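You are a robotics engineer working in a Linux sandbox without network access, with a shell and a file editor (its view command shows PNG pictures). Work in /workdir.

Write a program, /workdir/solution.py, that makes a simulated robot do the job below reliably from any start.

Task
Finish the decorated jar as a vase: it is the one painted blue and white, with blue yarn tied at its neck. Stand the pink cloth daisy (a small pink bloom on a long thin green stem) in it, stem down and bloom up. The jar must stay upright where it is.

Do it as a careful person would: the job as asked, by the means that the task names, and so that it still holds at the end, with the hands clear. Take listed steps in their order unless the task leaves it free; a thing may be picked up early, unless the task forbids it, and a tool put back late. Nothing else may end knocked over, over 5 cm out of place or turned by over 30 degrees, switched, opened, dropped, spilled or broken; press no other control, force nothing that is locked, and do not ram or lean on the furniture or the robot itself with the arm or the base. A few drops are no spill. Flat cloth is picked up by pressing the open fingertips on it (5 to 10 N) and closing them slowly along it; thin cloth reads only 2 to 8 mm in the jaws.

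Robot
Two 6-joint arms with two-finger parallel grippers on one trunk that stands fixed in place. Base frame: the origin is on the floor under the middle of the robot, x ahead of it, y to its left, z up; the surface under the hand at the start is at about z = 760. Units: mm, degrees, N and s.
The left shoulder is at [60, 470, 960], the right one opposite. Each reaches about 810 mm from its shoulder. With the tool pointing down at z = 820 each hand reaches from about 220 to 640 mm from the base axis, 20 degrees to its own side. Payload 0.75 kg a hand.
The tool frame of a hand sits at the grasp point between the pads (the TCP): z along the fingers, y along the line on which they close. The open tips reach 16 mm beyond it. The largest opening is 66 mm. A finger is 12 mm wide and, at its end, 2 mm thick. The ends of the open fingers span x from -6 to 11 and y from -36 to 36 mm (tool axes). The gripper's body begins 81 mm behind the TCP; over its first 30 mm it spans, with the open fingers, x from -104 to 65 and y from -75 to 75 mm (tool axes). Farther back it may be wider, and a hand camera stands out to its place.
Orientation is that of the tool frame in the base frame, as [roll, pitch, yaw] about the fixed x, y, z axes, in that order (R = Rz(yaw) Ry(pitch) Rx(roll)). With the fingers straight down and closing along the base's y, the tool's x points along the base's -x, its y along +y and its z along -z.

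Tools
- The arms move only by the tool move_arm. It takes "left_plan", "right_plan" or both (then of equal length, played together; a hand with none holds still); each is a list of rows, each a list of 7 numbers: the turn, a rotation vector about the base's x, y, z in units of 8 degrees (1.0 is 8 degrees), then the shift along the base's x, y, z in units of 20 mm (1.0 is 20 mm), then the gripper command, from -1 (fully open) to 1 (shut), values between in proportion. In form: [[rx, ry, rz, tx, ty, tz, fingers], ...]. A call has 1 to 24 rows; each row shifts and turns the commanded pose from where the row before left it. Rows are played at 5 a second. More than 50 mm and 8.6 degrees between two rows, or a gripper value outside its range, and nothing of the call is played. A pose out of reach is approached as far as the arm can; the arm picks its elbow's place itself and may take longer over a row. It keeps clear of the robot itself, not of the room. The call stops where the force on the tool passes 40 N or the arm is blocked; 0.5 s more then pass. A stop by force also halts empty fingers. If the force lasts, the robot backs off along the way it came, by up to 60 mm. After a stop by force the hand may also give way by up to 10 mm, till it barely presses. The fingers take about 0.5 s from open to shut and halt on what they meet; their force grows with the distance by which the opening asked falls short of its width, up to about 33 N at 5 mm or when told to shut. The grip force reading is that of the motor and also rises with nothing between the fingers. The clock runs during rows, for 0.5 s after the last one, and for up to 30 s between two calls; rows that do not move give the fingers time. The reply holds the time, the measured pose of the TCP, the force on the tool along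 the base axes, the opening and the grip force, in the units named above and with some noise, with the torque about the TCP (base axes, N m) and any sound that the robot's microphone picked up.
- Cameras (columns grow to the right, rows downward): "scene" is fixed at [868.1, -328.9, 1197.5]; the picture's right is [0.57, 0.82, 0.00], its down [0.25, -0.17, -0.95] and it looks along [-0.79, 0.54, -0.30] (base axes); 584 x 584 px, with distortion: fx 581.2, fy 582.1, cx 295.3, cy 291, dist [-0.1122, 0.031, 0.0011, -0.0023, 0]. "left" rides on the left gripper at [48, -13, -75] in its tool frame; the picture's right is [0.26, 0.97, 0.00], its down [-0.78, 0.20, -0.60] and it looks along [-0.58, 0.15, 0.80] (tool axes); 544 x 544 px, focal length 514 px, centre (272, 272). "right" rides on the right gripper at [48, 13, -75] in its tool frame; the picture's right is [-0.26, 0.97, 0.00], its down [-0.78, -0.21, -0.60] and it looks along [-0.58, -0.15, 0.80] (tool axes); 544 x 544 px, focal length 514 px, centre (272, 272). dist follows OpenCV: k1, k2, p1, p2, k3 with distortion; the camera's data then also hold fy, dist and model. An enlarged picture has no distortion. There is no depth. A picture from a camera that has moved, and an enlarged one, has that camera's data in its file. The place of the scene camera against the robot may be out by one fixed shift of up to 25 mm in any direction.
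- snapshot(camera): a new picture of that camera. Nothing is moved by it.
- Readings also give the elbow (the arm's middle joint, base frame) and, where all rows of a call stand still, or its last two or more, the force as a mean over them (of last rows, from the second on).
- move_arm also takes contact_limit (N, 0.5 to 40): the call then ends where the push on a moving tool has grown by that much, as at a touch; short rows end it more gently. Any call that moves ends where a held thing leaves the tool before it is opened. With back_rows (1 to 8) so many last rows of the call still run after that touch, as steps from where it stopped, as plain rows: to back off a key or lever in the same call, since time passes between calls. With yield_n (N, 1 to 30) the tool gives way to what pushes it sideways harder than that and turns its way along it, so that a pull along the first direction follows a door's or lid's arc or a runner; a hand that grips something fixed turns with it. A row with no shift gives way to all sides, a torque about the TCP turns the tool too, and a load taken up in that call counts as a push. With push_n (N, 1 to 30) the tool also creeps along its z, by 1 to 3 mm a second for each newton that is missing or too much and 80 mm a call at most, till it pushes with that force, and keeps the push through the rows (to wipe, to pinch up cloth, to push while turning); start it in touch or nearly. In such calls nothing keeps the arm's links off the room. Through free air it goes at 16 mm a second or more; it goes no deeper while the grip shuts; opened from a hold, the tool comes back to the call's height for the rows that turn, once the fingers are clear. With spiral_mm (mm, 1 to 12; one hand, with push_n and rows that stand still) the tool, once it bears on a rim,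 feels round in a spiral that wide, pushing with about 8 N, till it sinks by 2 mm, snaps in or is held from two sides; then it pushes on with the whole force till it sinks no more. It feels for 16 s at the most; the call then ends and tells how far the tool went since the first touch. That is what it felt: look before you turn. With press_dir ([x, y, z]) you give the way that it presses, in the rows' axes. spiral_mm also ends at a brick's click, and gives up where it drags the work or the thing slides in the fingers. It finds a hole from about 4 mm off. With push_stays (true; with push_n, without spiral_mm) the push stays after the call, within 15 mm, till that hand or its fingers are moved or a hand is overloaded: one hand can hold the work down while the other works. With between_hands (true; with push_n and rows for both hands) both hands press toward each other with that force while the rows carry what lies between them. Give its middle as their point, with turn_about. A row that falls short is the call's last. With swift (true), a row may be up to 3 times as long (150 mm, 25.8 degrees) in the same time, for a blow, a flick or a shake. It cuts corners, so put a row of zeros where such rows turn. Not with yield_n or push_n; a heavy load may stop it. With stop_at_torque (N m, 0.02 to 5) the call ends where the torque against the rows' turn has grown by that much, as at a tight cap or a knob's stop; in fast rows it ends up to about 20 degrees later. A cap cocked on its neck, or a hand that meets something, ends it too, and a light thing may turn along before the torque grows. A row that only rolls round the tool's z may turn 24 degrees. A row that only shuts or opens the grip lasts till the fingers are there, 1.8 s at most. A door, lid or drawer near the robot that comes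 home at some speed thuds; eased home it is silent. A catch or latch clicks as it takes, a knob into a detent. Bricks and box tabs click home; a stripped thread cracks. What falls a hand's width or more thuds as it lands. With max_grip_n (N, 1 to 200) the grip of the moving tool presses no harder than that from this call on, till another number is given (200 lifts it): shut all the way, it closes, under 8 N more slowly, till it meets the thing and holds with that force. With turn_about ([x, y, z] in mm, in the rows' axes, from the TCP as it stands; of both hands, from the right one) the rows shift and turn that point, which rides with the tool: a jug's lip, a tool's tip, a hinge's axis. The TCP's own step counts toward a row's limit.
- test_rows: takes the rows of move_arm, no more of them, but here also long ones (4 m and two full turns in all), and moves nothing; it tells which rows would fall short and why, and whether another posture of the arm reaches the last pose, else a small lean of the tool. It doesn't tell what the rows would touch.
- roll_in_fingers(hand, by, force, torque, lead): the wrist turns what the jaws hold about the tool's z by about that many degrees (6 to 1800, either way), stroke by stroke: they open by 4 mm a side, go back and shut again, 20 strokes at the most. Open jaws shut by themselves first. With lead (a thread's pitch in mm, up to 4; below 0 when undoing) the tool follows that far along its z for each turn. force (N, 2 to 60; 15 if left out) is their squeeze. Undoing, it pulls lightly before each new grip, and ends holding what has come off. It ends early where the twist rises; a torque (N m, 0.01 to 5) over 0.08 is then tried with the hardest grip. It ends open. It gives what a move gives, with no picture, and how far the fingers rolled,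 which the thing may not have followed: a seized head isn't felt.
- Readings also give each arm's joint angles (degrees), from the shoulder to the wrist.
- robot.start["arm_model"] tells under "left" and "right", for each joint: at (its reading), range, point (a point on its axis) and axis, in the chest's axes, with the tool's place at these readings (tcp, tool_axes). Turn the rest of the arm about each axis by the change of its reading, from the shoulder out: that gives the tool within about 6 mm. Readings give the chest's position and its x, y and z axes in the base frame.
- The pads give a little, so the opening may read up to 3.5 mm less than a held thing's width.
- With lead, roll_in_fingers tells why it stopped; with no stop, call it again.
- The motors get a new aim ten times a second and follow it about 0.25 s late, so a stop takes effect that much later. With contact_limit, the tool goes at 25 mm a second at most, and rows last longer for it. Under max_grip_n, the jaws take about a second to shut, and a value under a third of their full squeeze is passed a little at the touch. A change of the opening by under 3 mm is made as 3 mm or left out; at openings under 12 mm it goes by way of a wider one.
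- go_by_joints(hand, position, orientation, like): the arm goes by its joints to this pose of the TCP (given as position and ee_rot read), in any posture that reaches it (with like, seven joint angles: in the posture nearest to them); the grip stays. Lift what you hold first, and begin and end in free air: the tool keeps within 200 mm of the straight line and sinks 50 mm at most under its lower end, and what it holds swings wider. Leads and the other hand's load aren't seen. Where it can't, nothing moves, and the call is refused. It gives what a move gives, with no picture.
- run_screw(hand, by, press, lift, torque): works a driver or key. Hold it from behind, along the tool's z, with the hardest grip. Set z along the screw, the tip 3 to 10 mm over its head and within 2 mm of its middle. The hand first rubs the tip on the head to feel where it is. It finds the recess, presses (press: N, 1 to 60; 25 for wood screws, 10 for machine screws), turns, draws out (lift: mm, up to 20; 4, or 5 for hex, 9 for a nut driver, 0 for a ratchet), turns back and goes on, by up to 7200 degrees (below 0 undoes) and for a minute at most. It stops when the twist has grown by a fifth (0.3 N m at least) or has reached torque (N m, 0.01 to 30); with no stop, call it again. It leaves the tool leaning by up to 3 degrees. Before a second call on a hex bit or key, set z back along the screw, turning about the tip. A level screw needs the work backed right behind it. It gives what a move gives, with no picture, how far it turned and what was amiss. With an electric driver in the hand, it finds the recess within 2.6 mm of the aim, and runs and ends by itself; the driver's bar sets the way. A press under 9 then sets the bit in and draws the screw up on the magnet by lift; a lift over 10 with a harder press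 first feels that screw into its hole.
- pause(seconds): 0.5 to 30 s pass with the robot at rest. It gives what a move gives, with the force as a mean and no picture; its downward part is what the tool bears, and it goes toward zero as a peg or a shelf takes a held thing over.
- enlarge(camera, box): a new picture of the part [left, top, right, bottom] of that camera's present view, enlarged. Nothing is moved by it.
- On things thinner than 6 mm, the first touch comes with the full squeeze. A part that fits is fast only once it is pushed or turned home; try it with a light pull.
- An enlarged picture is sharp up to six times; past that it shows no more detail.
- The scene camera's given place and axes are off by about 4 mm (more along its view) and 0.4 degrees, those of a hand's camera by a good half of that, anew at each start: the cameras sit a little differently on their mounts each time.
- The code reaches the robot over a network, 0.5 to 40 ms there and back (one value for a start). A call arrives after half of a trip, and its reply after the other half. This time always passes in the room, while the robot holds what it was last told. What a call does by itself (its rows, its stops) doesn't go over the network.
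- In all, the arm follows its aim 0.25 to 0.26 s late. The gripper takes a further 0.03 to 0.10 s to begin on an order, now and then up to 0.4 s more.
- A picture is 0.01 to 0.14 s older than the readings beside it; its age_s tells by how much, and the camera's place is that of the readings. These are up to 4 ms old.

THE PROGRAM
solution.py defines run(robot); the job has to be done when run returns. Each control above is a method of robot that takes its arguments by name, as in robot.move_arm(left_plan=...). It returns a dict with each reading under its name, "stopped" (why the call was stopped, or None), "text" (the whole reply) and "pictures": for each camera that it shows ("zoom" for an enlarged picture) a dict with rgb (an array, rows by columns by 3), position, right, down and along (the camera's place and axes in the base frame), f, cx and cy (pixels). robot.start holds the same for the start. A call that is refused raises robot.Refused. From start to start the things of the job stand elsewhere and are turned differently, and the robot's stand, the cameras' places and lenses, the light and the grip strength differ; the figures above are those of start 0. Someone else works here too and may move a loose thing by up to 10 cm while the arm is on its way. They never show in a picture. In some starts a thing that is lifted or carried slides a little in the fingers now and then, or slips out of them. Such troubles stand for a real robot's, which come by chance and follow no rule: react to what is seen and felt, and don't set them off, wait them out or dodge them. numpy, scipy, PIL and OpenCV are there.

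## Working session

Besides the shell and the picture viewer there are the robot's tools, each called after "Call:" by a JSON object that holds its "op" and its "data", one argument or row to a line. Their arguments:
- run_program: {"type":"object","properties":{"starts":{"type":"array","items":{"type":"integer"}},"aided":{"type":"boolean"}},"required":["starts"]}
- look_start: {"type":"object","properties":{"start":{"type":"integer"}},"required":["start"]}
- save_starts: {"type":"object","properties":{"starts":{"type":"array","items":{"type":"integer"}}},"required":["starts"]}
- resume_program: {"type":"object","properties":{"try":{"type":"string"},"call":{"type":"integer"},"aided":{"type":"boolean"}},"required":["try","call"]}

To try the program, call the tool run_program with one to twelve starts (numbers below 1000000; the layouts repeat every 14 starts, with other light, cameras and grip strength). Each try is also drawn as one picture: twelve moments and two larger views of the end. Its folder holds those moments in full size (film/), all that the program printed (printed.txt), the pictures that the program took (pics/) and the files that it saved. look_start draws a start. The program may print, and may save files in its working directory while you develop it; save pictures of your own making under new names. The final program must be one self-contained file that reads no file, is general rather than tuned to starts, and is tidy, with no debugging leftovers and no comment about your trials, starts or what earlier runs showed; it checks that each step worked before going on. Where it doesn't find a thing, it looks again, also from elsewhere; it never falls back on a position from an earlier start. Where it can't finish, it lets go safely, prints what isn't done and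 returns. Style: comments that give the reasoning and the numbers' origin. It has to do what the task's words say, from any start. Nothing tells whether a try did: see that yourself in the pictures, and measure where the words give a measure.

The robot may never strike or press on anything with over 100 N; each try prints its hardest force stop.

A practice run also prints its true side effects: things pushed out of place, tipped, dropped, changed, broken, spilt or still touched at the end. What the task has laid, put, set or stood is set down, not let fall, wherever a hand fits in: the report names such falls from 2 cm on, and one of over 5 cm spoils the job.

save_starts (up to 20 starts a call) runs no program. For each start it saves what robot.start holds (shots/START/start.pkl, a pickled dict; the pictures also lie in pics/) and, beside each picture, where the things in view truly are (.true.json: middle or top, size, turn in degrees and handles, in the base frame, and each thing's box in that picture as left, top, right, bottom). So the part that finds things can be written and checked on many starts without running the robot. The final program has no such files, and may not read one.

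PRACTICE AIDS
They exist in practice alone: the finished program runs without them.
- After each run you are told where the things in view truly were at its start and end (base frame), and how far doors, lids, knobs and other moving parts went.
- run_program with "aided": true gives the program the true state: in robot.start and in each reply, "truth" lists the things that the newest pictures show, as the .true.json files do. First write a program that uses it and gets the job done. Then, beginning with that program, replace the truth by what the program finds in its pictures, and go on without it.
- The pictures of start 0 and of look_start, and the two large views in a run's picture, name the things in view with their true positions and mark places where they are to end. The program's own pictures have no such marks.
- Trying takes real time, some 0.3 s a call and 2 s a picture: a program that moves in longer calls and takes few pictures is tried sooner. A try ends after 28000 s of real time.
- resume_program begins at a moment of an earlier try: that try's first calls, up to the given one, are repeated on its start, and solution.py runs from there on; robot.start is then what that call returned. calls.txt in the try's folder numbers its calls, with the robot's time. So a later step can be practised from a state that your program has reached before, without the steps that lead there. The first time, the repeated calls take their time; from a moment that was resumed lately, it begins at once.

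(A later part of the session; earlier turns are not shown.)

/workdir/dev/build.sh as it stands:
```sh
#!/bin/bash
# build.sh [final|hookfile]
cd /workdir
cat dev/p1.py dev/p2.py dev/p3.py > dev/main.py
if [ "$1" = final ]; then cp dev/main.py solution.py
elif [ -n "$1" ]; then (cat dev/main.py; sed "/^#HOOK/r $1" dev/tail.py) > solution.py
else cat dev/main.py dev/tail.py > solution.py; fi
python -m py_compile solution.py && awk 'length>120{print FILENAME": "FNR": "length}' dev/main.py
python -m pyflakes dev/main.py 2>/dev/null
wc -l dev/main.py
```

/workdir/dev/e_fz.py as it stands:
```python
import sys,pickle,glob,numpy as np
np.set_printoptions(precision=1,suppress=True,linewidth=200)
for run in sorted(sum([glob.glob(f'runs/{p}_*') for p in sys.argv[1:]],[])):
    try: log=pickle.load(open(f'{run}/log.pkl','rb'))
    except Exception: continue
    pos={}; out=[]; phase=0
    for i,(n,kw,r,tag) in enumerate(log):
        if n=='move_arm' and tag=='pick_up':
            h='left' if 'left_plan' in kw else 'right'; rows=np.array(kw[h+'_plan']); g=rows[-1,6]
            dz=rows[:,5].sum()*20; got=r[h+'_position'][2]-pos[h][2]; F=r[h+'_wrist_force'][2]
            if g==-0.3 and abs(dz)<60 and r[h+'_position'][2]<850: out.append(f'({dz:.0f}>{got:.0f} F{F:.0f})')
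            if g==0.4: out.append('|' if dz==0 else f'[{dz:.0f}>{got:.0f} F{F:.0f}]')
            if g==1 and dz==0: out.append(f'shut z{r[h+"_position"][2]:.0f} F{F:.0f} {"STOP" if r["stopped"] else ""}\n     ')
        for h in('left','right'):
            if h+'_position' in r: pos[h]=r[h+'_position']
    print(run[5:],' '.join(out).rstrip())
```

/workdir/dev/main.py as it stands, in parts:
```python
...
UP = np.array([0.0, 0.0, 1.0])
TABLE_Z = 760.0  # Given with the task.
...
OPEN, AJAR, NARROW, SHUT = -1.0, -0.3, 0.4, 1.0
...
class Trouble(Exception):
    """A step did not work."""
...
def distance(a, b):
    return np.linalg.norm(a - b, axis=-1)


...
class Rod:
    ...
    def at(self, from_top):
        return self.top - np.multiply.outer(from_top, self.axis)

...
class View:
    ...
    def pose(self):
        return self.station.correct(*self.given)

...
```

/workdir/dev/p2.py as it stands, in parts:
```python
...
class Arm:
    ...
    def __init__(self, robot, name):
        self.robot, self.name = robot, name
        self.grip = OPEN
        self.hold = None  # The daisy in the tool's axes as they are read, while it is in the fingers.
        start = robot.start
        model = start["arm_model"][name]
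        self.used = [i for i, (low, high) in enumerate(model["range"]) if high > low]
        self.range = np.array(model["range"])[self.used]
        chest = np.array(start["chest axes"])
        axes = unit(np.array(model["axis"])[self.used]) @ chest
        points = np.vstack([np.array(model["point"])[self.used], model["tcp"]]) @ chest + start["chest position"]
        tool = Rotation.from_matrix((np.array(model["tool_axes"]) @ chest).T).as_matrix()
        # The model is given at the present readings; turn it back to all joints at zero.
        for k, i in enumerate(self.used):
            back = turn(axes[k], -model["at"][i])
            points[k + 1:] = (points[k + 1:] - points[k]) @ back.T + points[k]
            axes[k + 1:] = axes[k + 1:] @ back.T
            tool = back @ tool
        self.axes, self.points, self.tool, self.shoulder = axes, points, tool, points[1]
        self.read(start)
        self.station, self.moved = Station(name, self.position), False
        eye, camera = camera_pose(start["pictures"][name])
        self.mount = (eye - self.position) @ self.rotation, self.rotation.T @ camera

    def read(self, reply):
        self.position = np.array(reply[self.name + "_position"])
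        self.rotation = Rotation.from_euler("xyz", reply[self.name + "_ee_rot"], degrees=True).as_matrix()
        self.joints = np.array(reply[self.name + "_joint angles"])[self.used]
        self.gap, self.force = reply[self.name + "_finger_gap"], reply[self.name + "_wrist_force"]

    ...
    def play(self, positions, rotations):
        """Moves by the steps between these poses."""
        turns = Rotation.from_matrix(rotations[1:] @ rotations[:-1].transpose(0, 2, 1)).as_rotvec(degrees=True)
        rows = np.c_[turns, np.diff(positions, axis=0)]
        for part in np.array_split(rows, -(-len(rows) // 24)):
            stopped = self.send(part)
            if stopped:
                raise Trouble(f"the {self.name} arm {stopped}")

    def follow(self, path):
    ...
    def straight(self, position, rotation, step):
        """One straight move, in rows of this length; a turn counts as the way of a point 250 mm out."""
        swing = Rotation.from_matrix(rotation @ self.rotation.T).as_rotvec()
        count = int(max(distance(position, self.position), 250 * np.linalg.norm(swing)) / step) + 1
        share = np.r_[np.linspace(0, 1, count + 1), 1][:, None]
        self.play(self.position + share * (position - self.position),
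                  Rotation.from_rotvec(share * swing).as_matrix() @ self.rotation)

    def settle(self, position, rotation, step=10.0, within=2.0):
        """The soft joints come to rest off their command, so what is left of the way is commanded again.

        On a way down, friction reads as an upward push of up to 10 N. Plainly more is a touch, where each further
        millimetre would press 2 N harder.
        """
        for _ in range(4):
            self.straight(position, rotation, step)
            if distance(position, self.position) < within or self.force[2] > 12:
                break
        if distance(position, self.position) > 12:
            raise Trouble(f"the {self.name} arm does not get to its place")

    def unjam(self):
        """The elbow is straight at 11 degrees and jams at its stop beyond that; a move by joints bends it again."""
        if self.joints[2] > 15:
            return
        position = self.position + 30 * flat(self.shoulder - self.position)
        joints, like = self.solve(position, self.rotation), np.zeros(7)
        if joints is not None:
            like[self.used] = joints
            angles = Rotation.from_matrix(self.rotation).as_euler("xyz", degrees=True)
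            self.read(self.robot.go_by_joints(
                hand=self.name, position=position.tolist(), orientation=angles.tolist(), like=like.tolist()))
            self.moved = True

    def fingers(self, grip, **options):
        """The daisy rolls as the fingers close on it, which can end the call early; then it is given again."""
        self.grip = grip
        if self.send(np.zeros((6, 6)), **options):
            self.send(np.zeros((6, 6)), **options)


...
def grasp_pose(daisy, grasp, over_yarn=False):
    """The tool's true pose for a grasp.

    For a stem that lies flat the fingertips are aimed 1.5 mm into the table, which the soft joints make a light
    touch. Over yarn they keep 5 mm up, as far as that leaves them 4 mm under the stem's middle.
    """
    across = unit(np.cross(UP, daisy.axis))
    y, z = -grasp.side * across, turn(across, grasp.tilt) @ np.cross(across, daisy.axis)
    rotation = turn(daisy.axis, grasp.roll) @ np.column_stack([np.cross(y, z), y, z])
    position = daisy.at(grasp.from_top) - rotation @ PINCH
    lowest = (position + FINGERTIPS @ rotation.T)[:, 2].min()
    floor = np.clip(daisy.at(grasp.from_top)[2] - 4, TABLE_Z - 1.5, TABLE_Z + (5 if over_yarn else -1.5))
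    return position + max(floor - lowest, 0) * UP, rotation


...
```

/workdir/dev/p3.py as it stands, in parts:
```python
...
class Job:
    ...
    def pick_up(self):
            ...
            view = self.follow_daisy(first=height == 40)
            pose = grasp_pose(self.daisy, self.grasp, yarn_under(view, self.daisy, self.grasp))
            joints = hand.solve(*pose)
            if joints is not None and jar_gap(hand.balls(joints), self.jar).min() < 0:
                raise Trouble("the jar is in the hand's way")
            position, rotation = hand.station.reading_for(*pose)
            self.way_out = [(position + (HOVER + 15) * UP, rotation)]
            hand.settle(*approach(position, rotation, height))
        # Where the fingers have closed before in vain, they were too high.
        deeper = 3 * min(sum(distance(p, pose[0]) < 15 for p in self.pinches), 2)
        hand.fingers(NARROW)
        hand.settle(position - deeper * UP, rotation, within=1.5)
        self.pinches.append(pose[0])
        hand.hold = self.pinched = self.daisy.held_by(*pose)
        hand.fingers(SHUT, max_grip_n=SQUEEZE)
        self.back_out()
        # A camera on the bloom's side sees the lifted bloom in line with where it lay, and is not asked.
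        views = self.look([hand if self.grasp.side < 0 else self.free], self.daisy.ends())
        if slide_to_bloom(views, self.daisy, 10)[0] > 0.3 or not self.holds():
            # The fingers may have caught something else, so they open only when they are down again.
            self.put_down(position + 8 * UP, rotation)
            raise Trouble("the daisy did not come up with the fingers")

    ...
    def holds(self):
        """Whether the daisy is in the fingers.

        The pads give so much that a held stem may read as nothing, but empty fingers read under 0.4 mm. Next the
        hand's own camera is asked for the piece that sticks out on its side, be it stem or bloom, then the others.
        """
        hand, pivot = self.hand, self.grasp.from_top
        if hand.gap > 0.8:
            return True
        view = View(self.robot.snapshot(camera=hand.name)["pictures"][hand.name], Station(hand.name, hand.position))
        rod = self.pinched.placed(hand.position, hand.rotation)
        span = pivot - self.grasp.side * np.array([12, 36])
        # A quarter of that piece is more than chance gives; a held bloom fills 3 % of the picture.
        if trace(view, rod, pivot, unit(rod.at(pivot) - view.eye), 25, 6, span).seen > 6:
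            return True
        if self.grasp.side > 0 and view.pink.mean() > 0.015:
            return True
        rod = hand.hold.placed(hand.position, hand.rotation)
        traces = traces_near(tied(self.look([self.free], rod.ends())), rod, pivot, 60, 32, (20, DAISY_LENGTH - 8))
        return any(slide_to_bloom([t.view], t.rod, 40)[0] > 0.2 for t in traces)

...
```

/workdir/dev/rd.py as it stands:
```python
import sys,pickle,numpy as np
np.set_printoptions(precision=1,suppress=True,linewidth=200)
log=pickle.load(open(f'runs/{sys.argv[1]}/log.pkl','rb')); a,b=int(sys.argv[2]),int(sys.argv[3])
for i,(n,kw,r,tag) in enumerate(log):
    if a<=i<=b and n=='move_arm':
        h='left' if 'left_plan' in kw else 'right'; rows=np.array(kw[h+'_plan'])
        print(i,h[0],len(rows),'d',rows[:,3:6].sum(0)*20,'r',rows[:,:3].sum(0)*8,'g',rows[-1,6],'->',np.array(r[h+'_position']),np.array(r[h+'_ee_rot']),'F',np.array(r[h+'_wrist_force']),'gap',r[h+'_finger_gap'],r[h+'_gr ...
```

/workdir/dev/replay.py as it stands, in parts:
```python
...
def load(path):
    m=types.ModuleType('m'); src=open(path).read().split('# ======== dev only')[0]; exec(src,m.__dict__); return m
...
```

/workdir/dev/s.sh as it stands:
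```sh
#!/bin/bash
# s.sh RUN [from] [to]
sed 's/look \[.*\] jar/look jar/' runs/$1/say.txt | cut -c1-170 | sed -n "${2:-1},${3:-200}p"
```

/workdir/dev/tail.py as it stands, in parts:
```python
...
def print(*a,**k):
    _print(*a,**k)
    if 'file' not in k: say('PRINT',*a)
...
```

View /workdir/tmp/a.png

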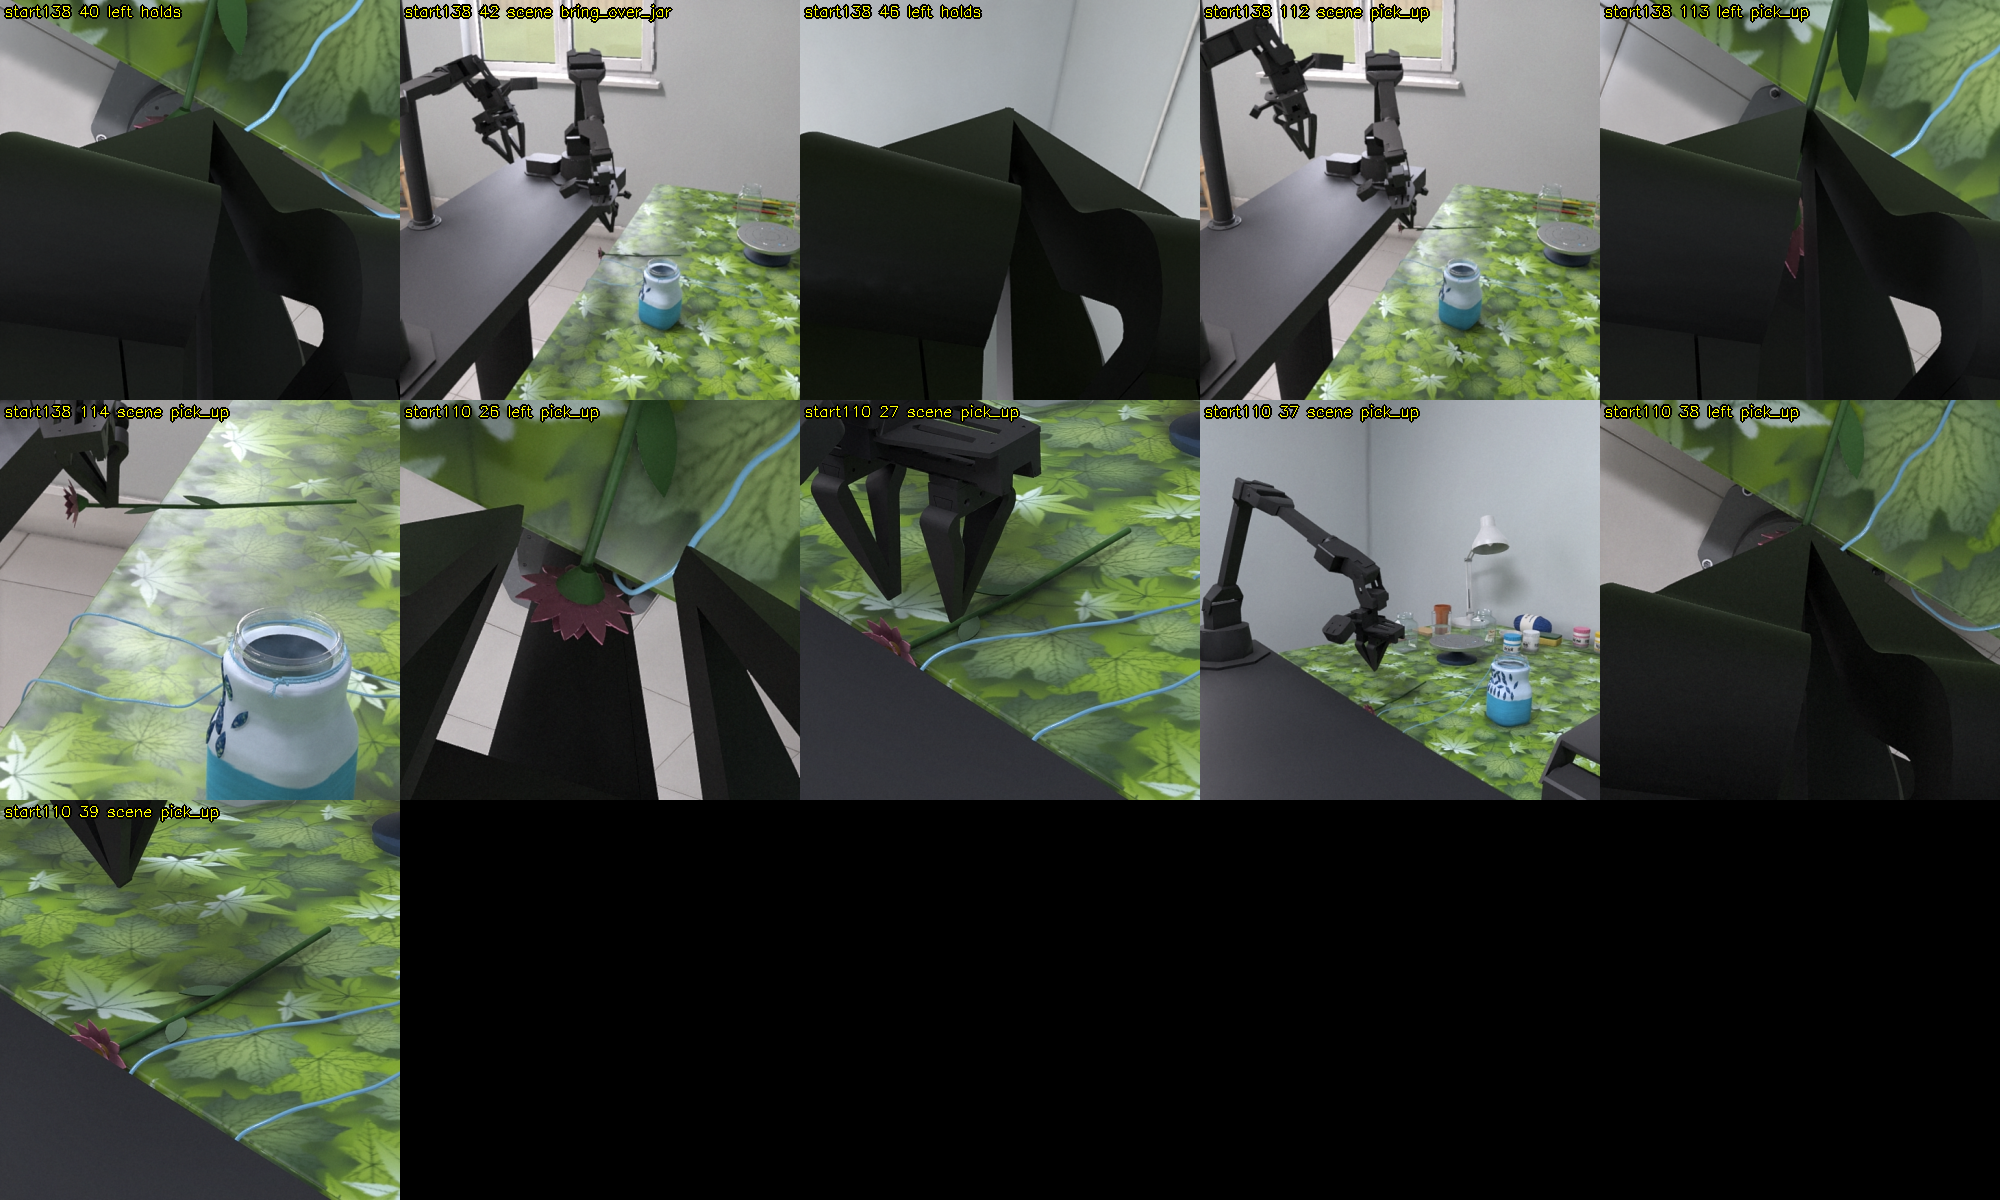

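```bash
cd /workdir && python - <<'E'
import pickle,glob,numpy as np
for run in sorted(glob.glob('/workdir/runs/0*')):
    try: log=pickle.load(open(f'{run}/log.pkl','rb'))
    except Exception: continue
    for i,e in enumerate(log):
        n,kw,r=e[:3]
        if n=='move_arm' and r.get('stopped'):
            h='left' if 'left_plan' in kw else 'right'; rows=np.array(kw[h+'_plan'])
            nxt=[x[2][h+'_finger_gap'] for x in log[i+1:i+14] if x[0]=='move_arm'][:4]
            print(run[14:],i,e[3] if len(e)>3 else '',np.round(rows[:,3:6].sum(0)*20),rows[-1,6],r[h+'_finger_gap'],r[h+'_grasp_force'],'z',r[h+'_position'][2],r['stopped'][11:70],nxt)
E
```

```text
005_start3 30 pick_up [0. 0. 0.] 1.0 1.5 15.1 z 784.3 row 5 (left hand): the held thing left the tool; the comman [1.5, 66.0, 66.0, 43.0]
006_start18 35 bring_over_jar [ -21. -183.  303.] 1.0 0.0 25.4 z 1051.9 row 13 (left hand): the held thing left the tool; the comma [65.9, 65.9, 42.9]
006_start18 95 lay_down [ -5.   7. -15.] 1.0 0.3 6.6 z 781.1 row 5 (left hand): the force on the tool passed its limit a [0.0, 0.0, 0.0, 0.0]
010_start39 70 bring_over_jar [ -2.   6. -35.] 1.0 1.3 16.0 z 1139.1 row 4 (left hand): the arm was blocked; the commanded pose  [1.3, 1.3, 1.3]
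015_start82 41 pick_up [0. 0. 0.] 1.0 2.3 14.1 z 777.8 row 1 (left hand): the force on the tool passed its limit a [1.4, 1.4, 1.4, 1.4]
016_start110 33 pick_up [0. 0. 0.] 1.0 0.0 16.6 z 779.7 row 6 (left hand): the held thing left the tool; the comman [0.0, 0.0, 0.0, 0.0]
016_start138 39 pick_up [-0. -2. 92.] 1.0 0.0 25.7 z 846.7 row 9 (left hand): the held thing left the tool; the comman [0.0, 0.0]
```

```bash
cd /workdir && python - <<'E'
def sub(path, old, new):
    s=open(path).read(); assert s.count(old)==1,(path,old,s.count(old)); open(path,'w').write(s.replace(old,new))
s=open('dev/p2.py').read()
a=s.index('    def settle('); b=s.index('    def unjam(')
s=s[:a]+'''    def touches(self):
        """On a way down, friction reads as an upward push of up to 10 N; a touch adds 2 N for each millimetre."""
        return self.force[2] > 12

    def settle(self, position, rotation, step=10.0, within=2.0):
        """The soft joints come to rest off their command, so what is left of the way is commanded again."""
        for _ in range(4):
            self.straight(position, rotation, step)
            if distance(position, self.position) < within or self.touches():
                break
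        if distance(position, self.position) > 12:
            raise Trouble(f"the {self.name} arm does not get to its place")

'''+s[b:]
open('dev/p2.py','w').write(s)
sub('dev/p2.py','''        self.grip = OPEN
        self.hold = None ''','''        self.grip, self.slipped = OPEN, False
        self.hold = None ''')
sub('dev/p2.py','''            if stopped:
                raise Trouble(f"the {self.name} arm {stopped}")''','''            if stopped:
                self.slipped |= "left the tool" in stopped
                raise Trouble(f"the {self.name} arm {stopped}")''')
sub('dev/p2.py','''        self.grip = grip
''','''        self.grip, self.slipped = grip, False
''')
sub('dev/p2.py','''    For a stem that lies flat the fingertips are aimed 1.5 mm into the table, which the soft joints make a light
    touch. Over yarn they keep 5 mm up, as far as that leaves them 4 mm under the stem's middle.
''','''    For a stem that lies flat the fingertips are on the table. Over yarn they keep 5 mm up, as far as that leaves them
    4 mm under the stem's middle.
''')
sub('dev/p2.py','''np.clip(daisy.at(grasp.from_top)[2] - 4, TABLE_Z - 1.5, TABLE_Z + (5 if over_yarn else -1.5))''','''np.clip(daisy.at(grasp.from_top)[2] - 4, TABLE_Z, TABLE_Z + 5 * over_yarn)''')
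sub('dev/p3.py','''        # Where the fingers have closed before in vain, they were too high.
        deeper = 3 * min(sum(distance(p, pose[0]) < 15 for p in self.pinches), 2)
        hand.fingers(NARROW)
        hand.settle(position - deeper * UP, rotation, within=1.5)
''','''        hand.fingers(NARROW)
        # The hand's height is known to about 3 mm. That is too little for a stem that lies flat, or that has been
        # missed here before, so then the fingertips feel for the table.
        feel = self.daisy.at(self.grasp.from_top)[2] < TABLE_Z + 7 or any(distance(p, pose[0]) < 15 for p in self.pinches)
        for lower in (0, 2, 4, 6, 8) if feel else (0,):
            hand.settle(position - lower * UP, rotation, within=1.5)
            if hand.touches():
                break
''')
sub('dev/p3.py','''        feel = self.daisy.at(self.grasp.from_top)[2] < TABLE_Z + 7 or any(distance(p, pose[0]) < 15 for p in self.pinches)
        for lower in (0, 2, 4, 6, 8) if feel else (0,):''','''        lies_flat = self.daisy.at(self.grasp.from_top)[2] < TABLE_Z + 7
        missed = any(distance(p, pose[0]) < 15 for p in self.pinches)
        for lower in (0, 2, 4, 6, 8) if lies_flat or missed else (0,):''')
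sub('dev/p3.py','''        The pads give so much that a held stem may read as nothing, but empty fingers read under 0.4 mm. Next the
        hand's own camera is asked for the piece that sticks out on its side, be it stem or bloom, then the others.
        """
        hand, pivot = self.hand, self.grasp.from_top
        if hand.gap > 0.8:
            return True
''','''        Empty fingers read under 0.4 mm, but the pads give so much that a held stem may do so too. Unless the robot
        has felt it slip, the hand's own camera is then asked for the piece that sticks out on its side, be it stem
        or bloom, and last the other cameras.
        """
        hand, pivot = self.hand, self.grasp.from_top
        if hand.gap > 0.8:
            return True
        if hand.slipped:
            return False
''')
E
dev/build.sh
```

```text
1438 dev/main.py
```

Call:
{"op": "run_program", "data": {
  "starts": [138,110,18,166,180,194,208,222,88,89,90,91]
}}

```text
start 138: the program ran to its end; ended at 74 s after 78 calls; force stops 0; side effects: none; picture: runs/017_start138/film.png
truly, at the start (base frame, mm): cloth daisy middle [361.0, 141.0, 775.0], turned -168.0 degrees; leaf-patterned jar middle [468.0, -87.0, 827.0], turned -109.0 degrees; length of yarn middle [401.0, 55.0, 732.0]
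truly, at the end (base frame, mm): cloth daisy middle [472.0, -85.0, 868.0], turned -72.0 degrees; leaf-patterned jar middle [468.0, -87.0, 827.0], turned -109.0 degrees; length of yarn middle [401.0, 53.0, 732.0]; banding wheel head middle [680.0, 270.0, 814.0], turned to -0.0 degrees (shut 0.0, open 360.0)
truly, parts that move: banding wheel head turns from 0 (shut) to 360 (open) degrees: -0 at the start, -0 to -0 on the way, -0 at the end
The daisy stands in the jar.
cpu 8

start 110: the program ran to its end; ended at 78 s after 77 calls; force stops 0; side effects: none; picture: runs/017_start110/film.png
truly, at the start (base frame, mm): cloth daisy middle [361.0, 141.0, 775.0], turned -168.0 degrees; leaf-patterned jar middle [468.0, -86.0, 827.0], turned -109.0 degrees; length of yarn middle [401.0, 55.0, 732.0]
truly, at the end (base frame, mm): cloth daisy middle [465.0, -89.0, 868.0], turned -67.0 degrees; leaf-patterned jar middle [468.0, -86.0, 827.0], turned -109.0 degrees; length of yarn middle [402.0, 54.0, 732.0]; banding wheel head middle [680.0, 270.0, 814.0], turned to -0.0 degrees (shut 0.0, open 360.0); banding wheel middle [680.0, 270.0, 781.0], turned -90.0 degrees
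truly, parts that move: banding wheel head turns from 0 (shut) to 360 (open) degrees: -0 at the start, -0 to -0 on the way, -0 at the end
The daisy stands in the jar.
cpu 9

start 18: the program ran to its end; ended at 72 s after 79 calls; force stops 0; side effects: none; picture: runs/017_start18/film.png
truly, at the start (base frame, mm): cloth daisy middle [406.0, 242.0, 781.0], turned -35.0 degrees; leaf-patterned jar middle [411.0, -44.0, 827.0], turned 176.0 degrees; length of yarn middle [536.0, 58.0, 767.0]
truly, at the end (base frame, mm): cloth daisy middle [408.0, -47.0, 869.0], turned -91.0 degrees; leaf-patterned jar middle [411.0, -44.0, 827.0], turned 176.0 degrees; length of yarn middle [536.0, 58.0, 767.0]
truly, parts that move: banding wheel head turns from 0 (shut) to 360 (open) degrees: -0 at the start, -0 to -0 on the way, -0 at the end
The daisy stands in the jar.
cpu 9

start 166: the program ran to its end; ended at 146 s after 160 calls; force stops 1, the hardest at 40 N; side effects: none; picture: runs/017_start166/film.png
truly, at the start (base frame, mm): cloth daisy middle [361.0, 141.0, 775.0], turned -168.0 degrees; leaf-patterned jar middle [468.0, -87.0, 827.0], turned -109.0 degrees; length of yarn middle [401.0, 55.0, 732.0]
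truly, at the end (base frame, mm): cloth daisy middle [467.0, -87.0, 869.0], turned -93.0 degrees; leaf-patterned jar middle [468.0, -87.0, 827.0], turned -109.0 degrees; length of yarn middle [401.0, 55.0, 732.0]; banding wheel head middle [680.0, 270.0, 814.0], turned to -0.0 degrees (shut 0.0, open 360.0)
truly, parts that move: banding wheel head turns from 0 (shut) to 360 (open) degrees: -0 at the start, -0 to -0 on the way, -0 at the end
Trouble: the daisy has left the fingers
The daisy stands in the jar.
cpu 20

start 180: the program ran to its end; ended at 79 s after 88 calls; force stops 0; side effects: none; picture: runs/017_start180/film.png
truly, at the start (base frame, mm): cloth daisy middle [361.0, 141.0, 775.0], turned -168.0 degrees; leaf-patterned jar middle [468.0, -86.0, 827.0], turned -109.0 degrees; length of yarn middle [401.0, 55.0, 732.0]
truly, at the end (base frame, mm): cloth daisy middle [469.0, -85.0, 869.0], turned -76.0 degrees; leaf-patterned jar middle [468.0, -86.0, 827.0], turned -109.0 degrees; length of yarn middle [401.0, 55.0, 732.0]
truly, parts that move: banding wheel head turns from 0 (shut) to 360 (open) degrees: -0 at the start, -0 to -0 on the way, -0 at the end
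The daisy stands in the jar.
cpu 11

start 194: the program ran to its end; ended at 83 s after 91 calls; force stops 0; side effects: none; picture: runs/017_start194/film.png
truly, at the start (base frame, mm): cloth daisy middle [361.0, 141.0, 775.0], turned -168.0 degrees; leaf-patterned jar middle [468.0, -87.0, 827.0], turned -109.0 degrees; length of yarn middle [401.0, 55.0, 732.0]
truly, at the end (base frame, mm): cloth daisy middle [471.0, -86.0, 868.0], turned -80.0 degrees; leaf-patterned jar middle [468.0, -87.0, 827.0], turned -109.0 degrees; length of yarn middle [401.0, 55.0, 732.0]; banding wheel head middle [680.0, 270.0, 814.0], turned to -0.0 degrees (shut 0.0, open 360.0)
truly, parts that move: banding wheel head turns from 0 (shut) to 360 (open) degrees: -0 at the start, -0 to -0 on the way, -0 at the end
The daisy stands in the jar.
cpu 11

start 208: the program ran to its end; ended at 73 s after 78 calls; force stops 0; side effects: none; picture: runs/017_start208/film.png
truly, at the start (base frame, mm): cloth daisy middle [361.0, 141.0, 775.0], turned -168.0 degrees; leaf-patterned jar middle [468.0, -87.0, 827.0], turned -109.0 degrees; length of yarn middle [401.0, 55.0, 732.0]
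truly, at the end (base frame, mm): cloth daisy middle [464.0, -88.0, 868.0], turned -74.0 degrees; leaf-patterned jar middle [468.0, -87.0, 827.0], turned -109.0 degrees; length of yarn middle [401.0, 54.0, 732.0]; banding wheel head middle [680.0, 270.0, 814.0], turned to -0.0 degrees (shut 0.0, open 360.0); banding wheel middle [680.0, 270.0, 781.0], turned -90.0 degrees
truly, parts that move: banding wheel head turns from 0 (shut) to 360 (open) degrees: -0 at the start, -0 to -0 on the way, -0 at the end
The daisy stands in the jar.
cpu 10

start 222: the program ran to its end; ended at 68 s after 75 calls; force stops 0; side effects: none; picture: runs/017_start222/film.png
truly, at the start (base frame, mm): cloth daisy middle [361.0, 141.0, 775.0], turned -168.0 degrees; leaf-patterned jar middle [468.0, -87.0, 827.0], turned -109.0 degrees; length of yarn middle [401.0, 55.0, 732.0]
truly, at the end (base frame, mm): cloth daisy middle [465.0, -88.0, 869.0], turned -88.0 degrees; leaf-patterned jar middle [468.0, -87.0, 827.0], turned -109.0 degrees; length of yarn middle [401.0, 53.0, 732.0]
truly, parts that move: banding wheel head turns from 0 (shut) to 360 (open) degrees: -0 at the start, -0 to -0 on the way, -0 at the end
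The daisy stands in the jar.
cpu 9

start 88: the program ran to its end; ended at 75 s after 85 calls; force stops 0; side effects: none; picture: runs/017_start88/film.png
truly, at the start (base frame, mm): cloth daisy middle [406.0, 242.0, 781.0], turned -35.0 degrees; leaf-patterned jar middle [411.0, -44.0, 827.0], turned 176.0 degrees; length of yarn middle [536.0, 58.0, 767.0]; banding wheel head middle [680.0, 370.0, 814.0], turned to -0.0 degrees (shut 0.0, open 360.0)
truly, at the end (base frame, mm): cloth daisy middle [406.0, -46.0, 869.0], turned -82.0 degrees; leaf-patterned jar middle [411.0, -44.0, 827.0], turned 176.0 degrees; length of yarn middle [536.0, 58.0, 767.0]
truly, parts that move: banding wheel head turns from 0 (shut) to 360 (open) degrees: -0 at the start, -0 to -0 on the way, -0 at the end
The daisy stands in the jar.
cpu 10

start 89: the program ran to its end; ended at 76 s after 82 calls; force stops 0; side effects: none; picture: runs/017_start89/film.png
truly, at the start (base frame, mm): cloth daisy middle [377.0, 164.0, 781.0], turned -150.0 degrees; leaf-patterned jar middle [488.0, -59.0, 827.0], turned -97.0 degrees; length of yarn middle [396.0, 74.0, 752.0]
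truly, at the end (base frame, mm): cloth daisy middle [483.0, -60.0, 868.0], turned -67.0 degrees; leaf-patterned jar middle [488.0, -59.0, 827.0], turned -97.0 degrees; length of yarn middle [396.0, 74.0, 752.0]
truly, parts that move: banding wheel head turns from 0 (shut) to 360 (open) degrees: -0 at the start, -0 to -0 on the way, -0 at the end
The daisy stands in the jar.
cpu 10

start 90: the program ran to its end; ended at 85 s after 100 calls; force stops 0; side effects: none; picture: runs/017_start90/film.png
truly, at the start (base frame, mm): cloth daisy middle [498.0, 105.0, 781.0], turned 75.0 degrees; leaf-patterned jar middle [458.0, -85.0, 827.0], turned 63.0 degrees
truly, at the end (base frame, mm): cloth daisy middle [470.0, -82.0, 866.0], turned -48.0 degrees; leaf-patterned jar middle [458.0, -85.0, 827.0], turned 63.0 degrees; length of yarn middle [487.0, -241.0, 708.0]
truly, parts that move: banding wheel head turns from 0 (shut) to 360 (open) degrees: -0 at the start, -0 to -0 on the way, -0 at the end
Trouble: the daisy is no longer where it was seen
The daisy stands in the jar.
cpu 13

start 91: the program ran to its end; ended at 68 s after 72 calls; force stops 0; side effects: none; picture: runs/017_start91/film.png
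truly, at the start (base frame, mm): cloth daisy middle [419.0, 76.0, 781.0], turned 98.0 degrees; leaf-patterned jar middle [443.0, -114.0, 827.0], turned 1.0 degrees; length of yarn middle [327.0, -226.0, 767.0]
truly, at the end (base frame, mm): cloth daisy middle [441.0, -115.0, 868.0], turned -30.0 degrees; leaf-patterned jar middle [443.0, -114.0, 827.0], turned 1.0 degrees; length of yarn middle [327.0, -226.0, 767.0]
truly, parts that move: banding wheel head turns from 0 (shut) to 360 (open) degrees: -0 at the start, -0 to -0 on the way, -0 at the end
The daisy stands in the jar.
cpu 11
```

```bash
cd /workdir && dev/s.sh 017_start166 1 100 | grep -vE "resting"; python dev/rd.py 017_start166 24 60; python dev/e_fz.py 017 | sed 's/(.*) |/|/' | head -12
```

```text
[4 1s] look jar [464.6 -77.7 760. ] 
[5 1s]     bloom 0.52 slid 5.5 
[5 1s] spot [[269.6  82.  780. ]  [459.4 181.5 762.2]] 
[5 1s] plan (30, 'left', (32, -1, 5, 0), 280) cpu 0.4 
[6 8s] aim right True [ 64.5 -27.3 112.5 -13.7  72.4  19. ] 
[15 17s] look jar [465.7 -81.6 760. ] 
[15 17s]     traces ['l'] [('l', 53, 78)] spread 0 
[15 17s]     traces ['s', 'r'] [('s', 31, 189), ('r', 29, 145)] spread 24 
[15 17s]     bloom 0.37 slid 9.8 
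[15 17s]   lying moved [-15.9  29.8   1.3] height [18.6  1.9] 
[17 22s]     settle left [-0.4 -0.2  1.4] calls 2 
[21 24s] look jar [470.4 -96.6 760. ] 
[21 24s]     traces ['l'] [('l', 32, 53)] spread 0 
[21 24s]     traces ['s'] [] spread 0 
[21 24s]     bloom 0.68 slid -8.1 
[21 24s]   lying moved [ 7.4  3.5 -0.7] height [17.8  1.2] 
[23 26s]     settle left [-0.   0.4 -1. ] calls 2 
[27 28s] look jar [469.9 -96.6 760. ] 
[27 28s]     traces ['l'] [('l', 30, 44)] spread 0 
[27 28s]     traces ['s'] [] spread 0 
[27 28s]     bloom 0.76 slid -3.3 
[27 28s]   lying moved [ 3.2  0.7 -0.3] height [17.5  0.9] 
[28 29s]     settle left [-1.3 -0.   0.5] calls 1 
[29 31s] fingers 0.4 gap 19.8 at [291.6 124.9 798.9] 
[31 33s]     settle left [-0.3  1.2  0.2] calls 2 
[32 36s] fingers 1.0 gap 0.0 at [289.8 124.7 781.6] 
[37 39s] look jar [469.5 -97.  760. ] 
[37 39s]     bloom 0.27 slid 4.8 
[38 39s] holds True gap 0.0 calls 1 
[41 41s] look jar [463.9 -84.2 760. ] 
[49 49s] look jar [463.9 -84.4 760. ] 
[49 49s]     traces ['s', 'r'] [] spread 0 
[49 49s] holds False gap 0.0 calls 6 
[49 49s] PRINT Trouble: the daisy has left the fingers 
[54 51s] look jar [462.7 -83.1 760. ] 
[56 58s] aim left True [ 90.4  13.4  54.4 -22.7 104.   46.6] 
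[61 60s] look jar [462.3 -83.1 760. ] 
[62 64s] aim right True [  0.   -8.4  81.1  21.1 101.2 -84.2] 
[67 65s] look jar [465.  -89.3 760. ] 
[68 68s] aim left True [ 71.2  -4.1  76.6 -10.1  90.5  15.3] 
[73 69s] look jar [460.9 -80.8 760. ] 
[73 69s] stands False 
[77 72s] look jar [465.5 -83.9 760. ] 
[78 72s]     bloom 0.58 slid 3.7 
[78 72s]     bloom 0.37 slid 8.5 
[79 72s]     bloom 0.38 slid 6.3 
[79 72s] spot [[251.8 102.3 767.5]  [454.6 173.4 761.9]] 
[79 72s] plan (52, 'left', (32, -1, -5, 0), 280) cpu 0.4 
[80 76s] aim right True [ 44.8 -45.3 123.4  -1.3  72.  -13.6] 
[89 83s] look jar [465.5 -84.6 760. ] 
[89 83s]     traces ['l'] [('l', 52, 73)] spread 0 
[89 83s]     traces ['s', 'r'] [('r', 56, 174), ('s', 53, 189)] spread 19 
[89 83s]     bloom 0.69 slid 5.6 
[89 83s]   lying moved [-2.7 12.5 -0.5] height [6.2 1.5] 
[91 88s]     settle left [0.4 0.2 0.3] calls 2 
[95 89s] look jar [470.4 -95.  760. ] 
[95 89s]     traces ['l'] [('l', 38, 53)] spread 0 
[95 89s]     traces ['s'] [('s', 53, 189)] spread 0 
[95 89s]     bloom 0.72 slid 15.3 
[95 89s]   lying moved [-0.9 -0.9 -4.5] height [1.7 1.6] 
[96 91s]     settle left [-0.5  1.  -1.5] calls 1 
[100 92s] look jar [470.5 -94.8 760. ] 
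[100 92s]     traces ['l'] [('l', 39, 39)] spread 0 
[100 92s]     traces ['s'] [('s', 57, 189)] spread 0 
[100 92s]     bloom 0.67 slid 3.1 
[100 92s]   lying moved [-0.5  0.1 -1. ] height [0.7 1.8] 
[101 93s]     settle left [0.2 0.2 1.2] calls 1 
[102 96s] fingers 0.4 gap 19.8 at [274.4 119.3 791.1] 
[104 98s]     settle left [ 0.2  1.1 -2.6] calls 2 
[105 100s] STOPPED stopped in row 1 (left hand): the force on the tool passed its limit at 40 N (the readings are from after the stop); the commanded pose is now the meas
[106 102s] fingers 1.0 gap 1.3 at [274.7 120.9 780.3] 
[111 105s] look jar [470.7 -94.9 760. ] 
[111 105s]     bloom 0.0 slid 0.0 
[111 105s] holds True gap 1.6 calls 0 
[114 107s] look jar [464.9 -84.4 760. ] 
[116 114s] holds True gap 1.3 calls 0 
[121 115s] look jar [461.9 -85.8 760. ] 
[121 115s]     traces ['s', 'r'] [('r', 150, 160), ('s', 111, 160)] spread 70 
[121 115s]     bloom 0.47 slid -18.8 
[121 115s]   held tip [  1.6   3.  180.4] moved [[-21.8 -11.8 -22. ]  [ -2.2   3.3 -20.3]] tilt 7.5 swing 7 rimgap 27 
[123 118s]     settle left [-0.8 -0.2  1. ] calls 2 
[123 118s] holds True gap 1.3 calls 0 
[128 119s] look jar [462.1 -85.4 760. ] 
[128 119s]     traces ['s', 'r'] [('r', 159, 160), ('s', 119, 160)] spread 67 
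[128 119s]     bloom 0.5 slid -5.2 
[128 119s]   held tip [ -2.6   1.2 154.1] moved [[ 0.1 -1.6 -5.2]  [-1.6  1.7 -5.2]] tilt 1.1 swing 7 rimgap 26 
[132 124s]     settle left [-1.7  0.3  5.5] calls 4 
[132 124s] holds True gap 1.3 calls 0 
[137 124s] look jar [462.3 -85.2 760. ] 
[137 124s]     traces ['s', 'r'] [('r', 154, 160), ('s', 119, 160)] spread 67 
[137 124s]     bloom 0.48 slid 1.3 
[137 124s]   held tip [ -0.9   0.6 155.8] moved [[ 0.1 -0.4  1.3]  [-0.6  0.2  1.3]] tilt 0.8 swing 7 rimgap 26 
[139 128s]     settle left [ 1.4 -0.5  2.5] calls 2 
[139 128s] holds True gap 1.3 calls 0 
[144 130s] look jar [462.1 -85.1 760. ] 
[144 130s]     traces ['s', 'r'] [('r', 129, 140), ('s', 100, 140)] spread 67 
28 l 3 d [ 2.9  1.6 -0.9] r [ 2.3 -0.8 -2.4] g -0.3 -> [291.4 125.3 798.1] [179.6   2.5  19. ] F [-7.8 12.8  1.7] gap 42.9 0.1 
29 l 6 d [0. 0. 0.] r [0. 0. 0.] g 0.4 -> [291.6 124.9 798.9] [179.8   2.6  18.8] F [-7.1 11.3  2.7] gap 19.8 0.1 
30 l 3 d [ -1.5   0.4 -16.3] r [0.  0.1 0.2] g 0.4 -> [292.4 123.3 785.1] [179.3   2.4  18.9] F [ 1.1 -2.1  5.2] gap 19.8 0.0 
31 l 2 d [-2.3  2.  -2.5] r [0.4 0.4 0.1] g 0.4 -> [290.4 124.1 782.4] [179.6   2.5  18.9] F [ 1.1 -2.6  4.6] gap 19.8 0.1 
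32 l 6 d [0. 0. 0.] r [0. 0. 0.] g 1.0 -> [289.8 124.7 781.6] [179.8   2.5  18.9] F [ 3.4 -5.   7. ] gap 0.0 25.1 
33 l 10 d [ 0.3  0.6 96. ] r [-0.   0.1  0.1] g 1.0 -> [285.7 130.2 860.1] [-177.7    3.5   18.9] F [ -2.1   2.  -10.1] gap 0.0 26.0 
42 l 14 d [  90.3 -192.6  204. ] r [-54.4  11.2  29.2] g 1.0 -> [ 375.3  -68.4 1071. ] [138.   38.4  36.3] F [-13.5  15.5  -4.2] gap 0.0 26.0 
43 l 14 d [ 86.2 -14.2  76.1] r [-32.7  35.3  21.3] g 1.0 -> [ 463.9  -84.8 1152.3] [179.9  83.4 101.8] F [-2.1  3.3  2.4] gap 0.0 26.2 
55 l 14 d [-281.4   22.5   49.3] r [ 35.7  13.3 -18.1] g 1.0 -> [ 190.9  -68.  1185.4] [-158.1   43.9  105.9] F [ 3.8 -7.2 -1.6] gap 0.0 25.6 
56 l 14 d [-52.9 104.8 -30.7] r [ 35.5 -12.4  49.5] g 1.0 -> [ 132.    41.4 1167.2] [171.9  21.7 141.9] F [  1.5  12.9 -12.7] gap 0.0 25.7 
017_start110 | [-15>-14 F6] [-1>-1 F6] [-2>-2 F5] [-2>-1 F9] [-3>0 F15] shut z777 F17
017_start138 | [-16>-13 F12] [-3>-0 F15] shut z777 F14
017_start166 | [-16>-14 F5] [-3>-3 F5] shut z782 F7 
      | [-14>-11 F11] [-3>0 F17] shut z780 F-1 STOP
      shut z780 F0
017_start18 | [-16>-13 F5] [-3>-3 F2] [0>-2 F3] [2>-0 F2] shut z784 F2
017_start180 | [-16>-14 F5] [-1>-2 F6] shut z778 F4
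017_start194 | [-16>-13 F6] [-3>-2 F6] [-3>-3 F8] [-2>0 F13] shut z778 F16
017_start208 | [-15>-13 F6] [-2>-2 F8] [0>-0 F8] [0>-0 F10] [-1>0 F12] shut z777 F7
017_start222 | [-15>-12 F11] [-3>0 F12] shut z777 F12
017_start88 | [-11>-2 F-0] [-9>-2 F4] [-7>-9 F4] [2>-0 F3] shut z785 F2
017_start89 | [-16>-12 F5] [-5>-5 F4] shut z784 F4
```

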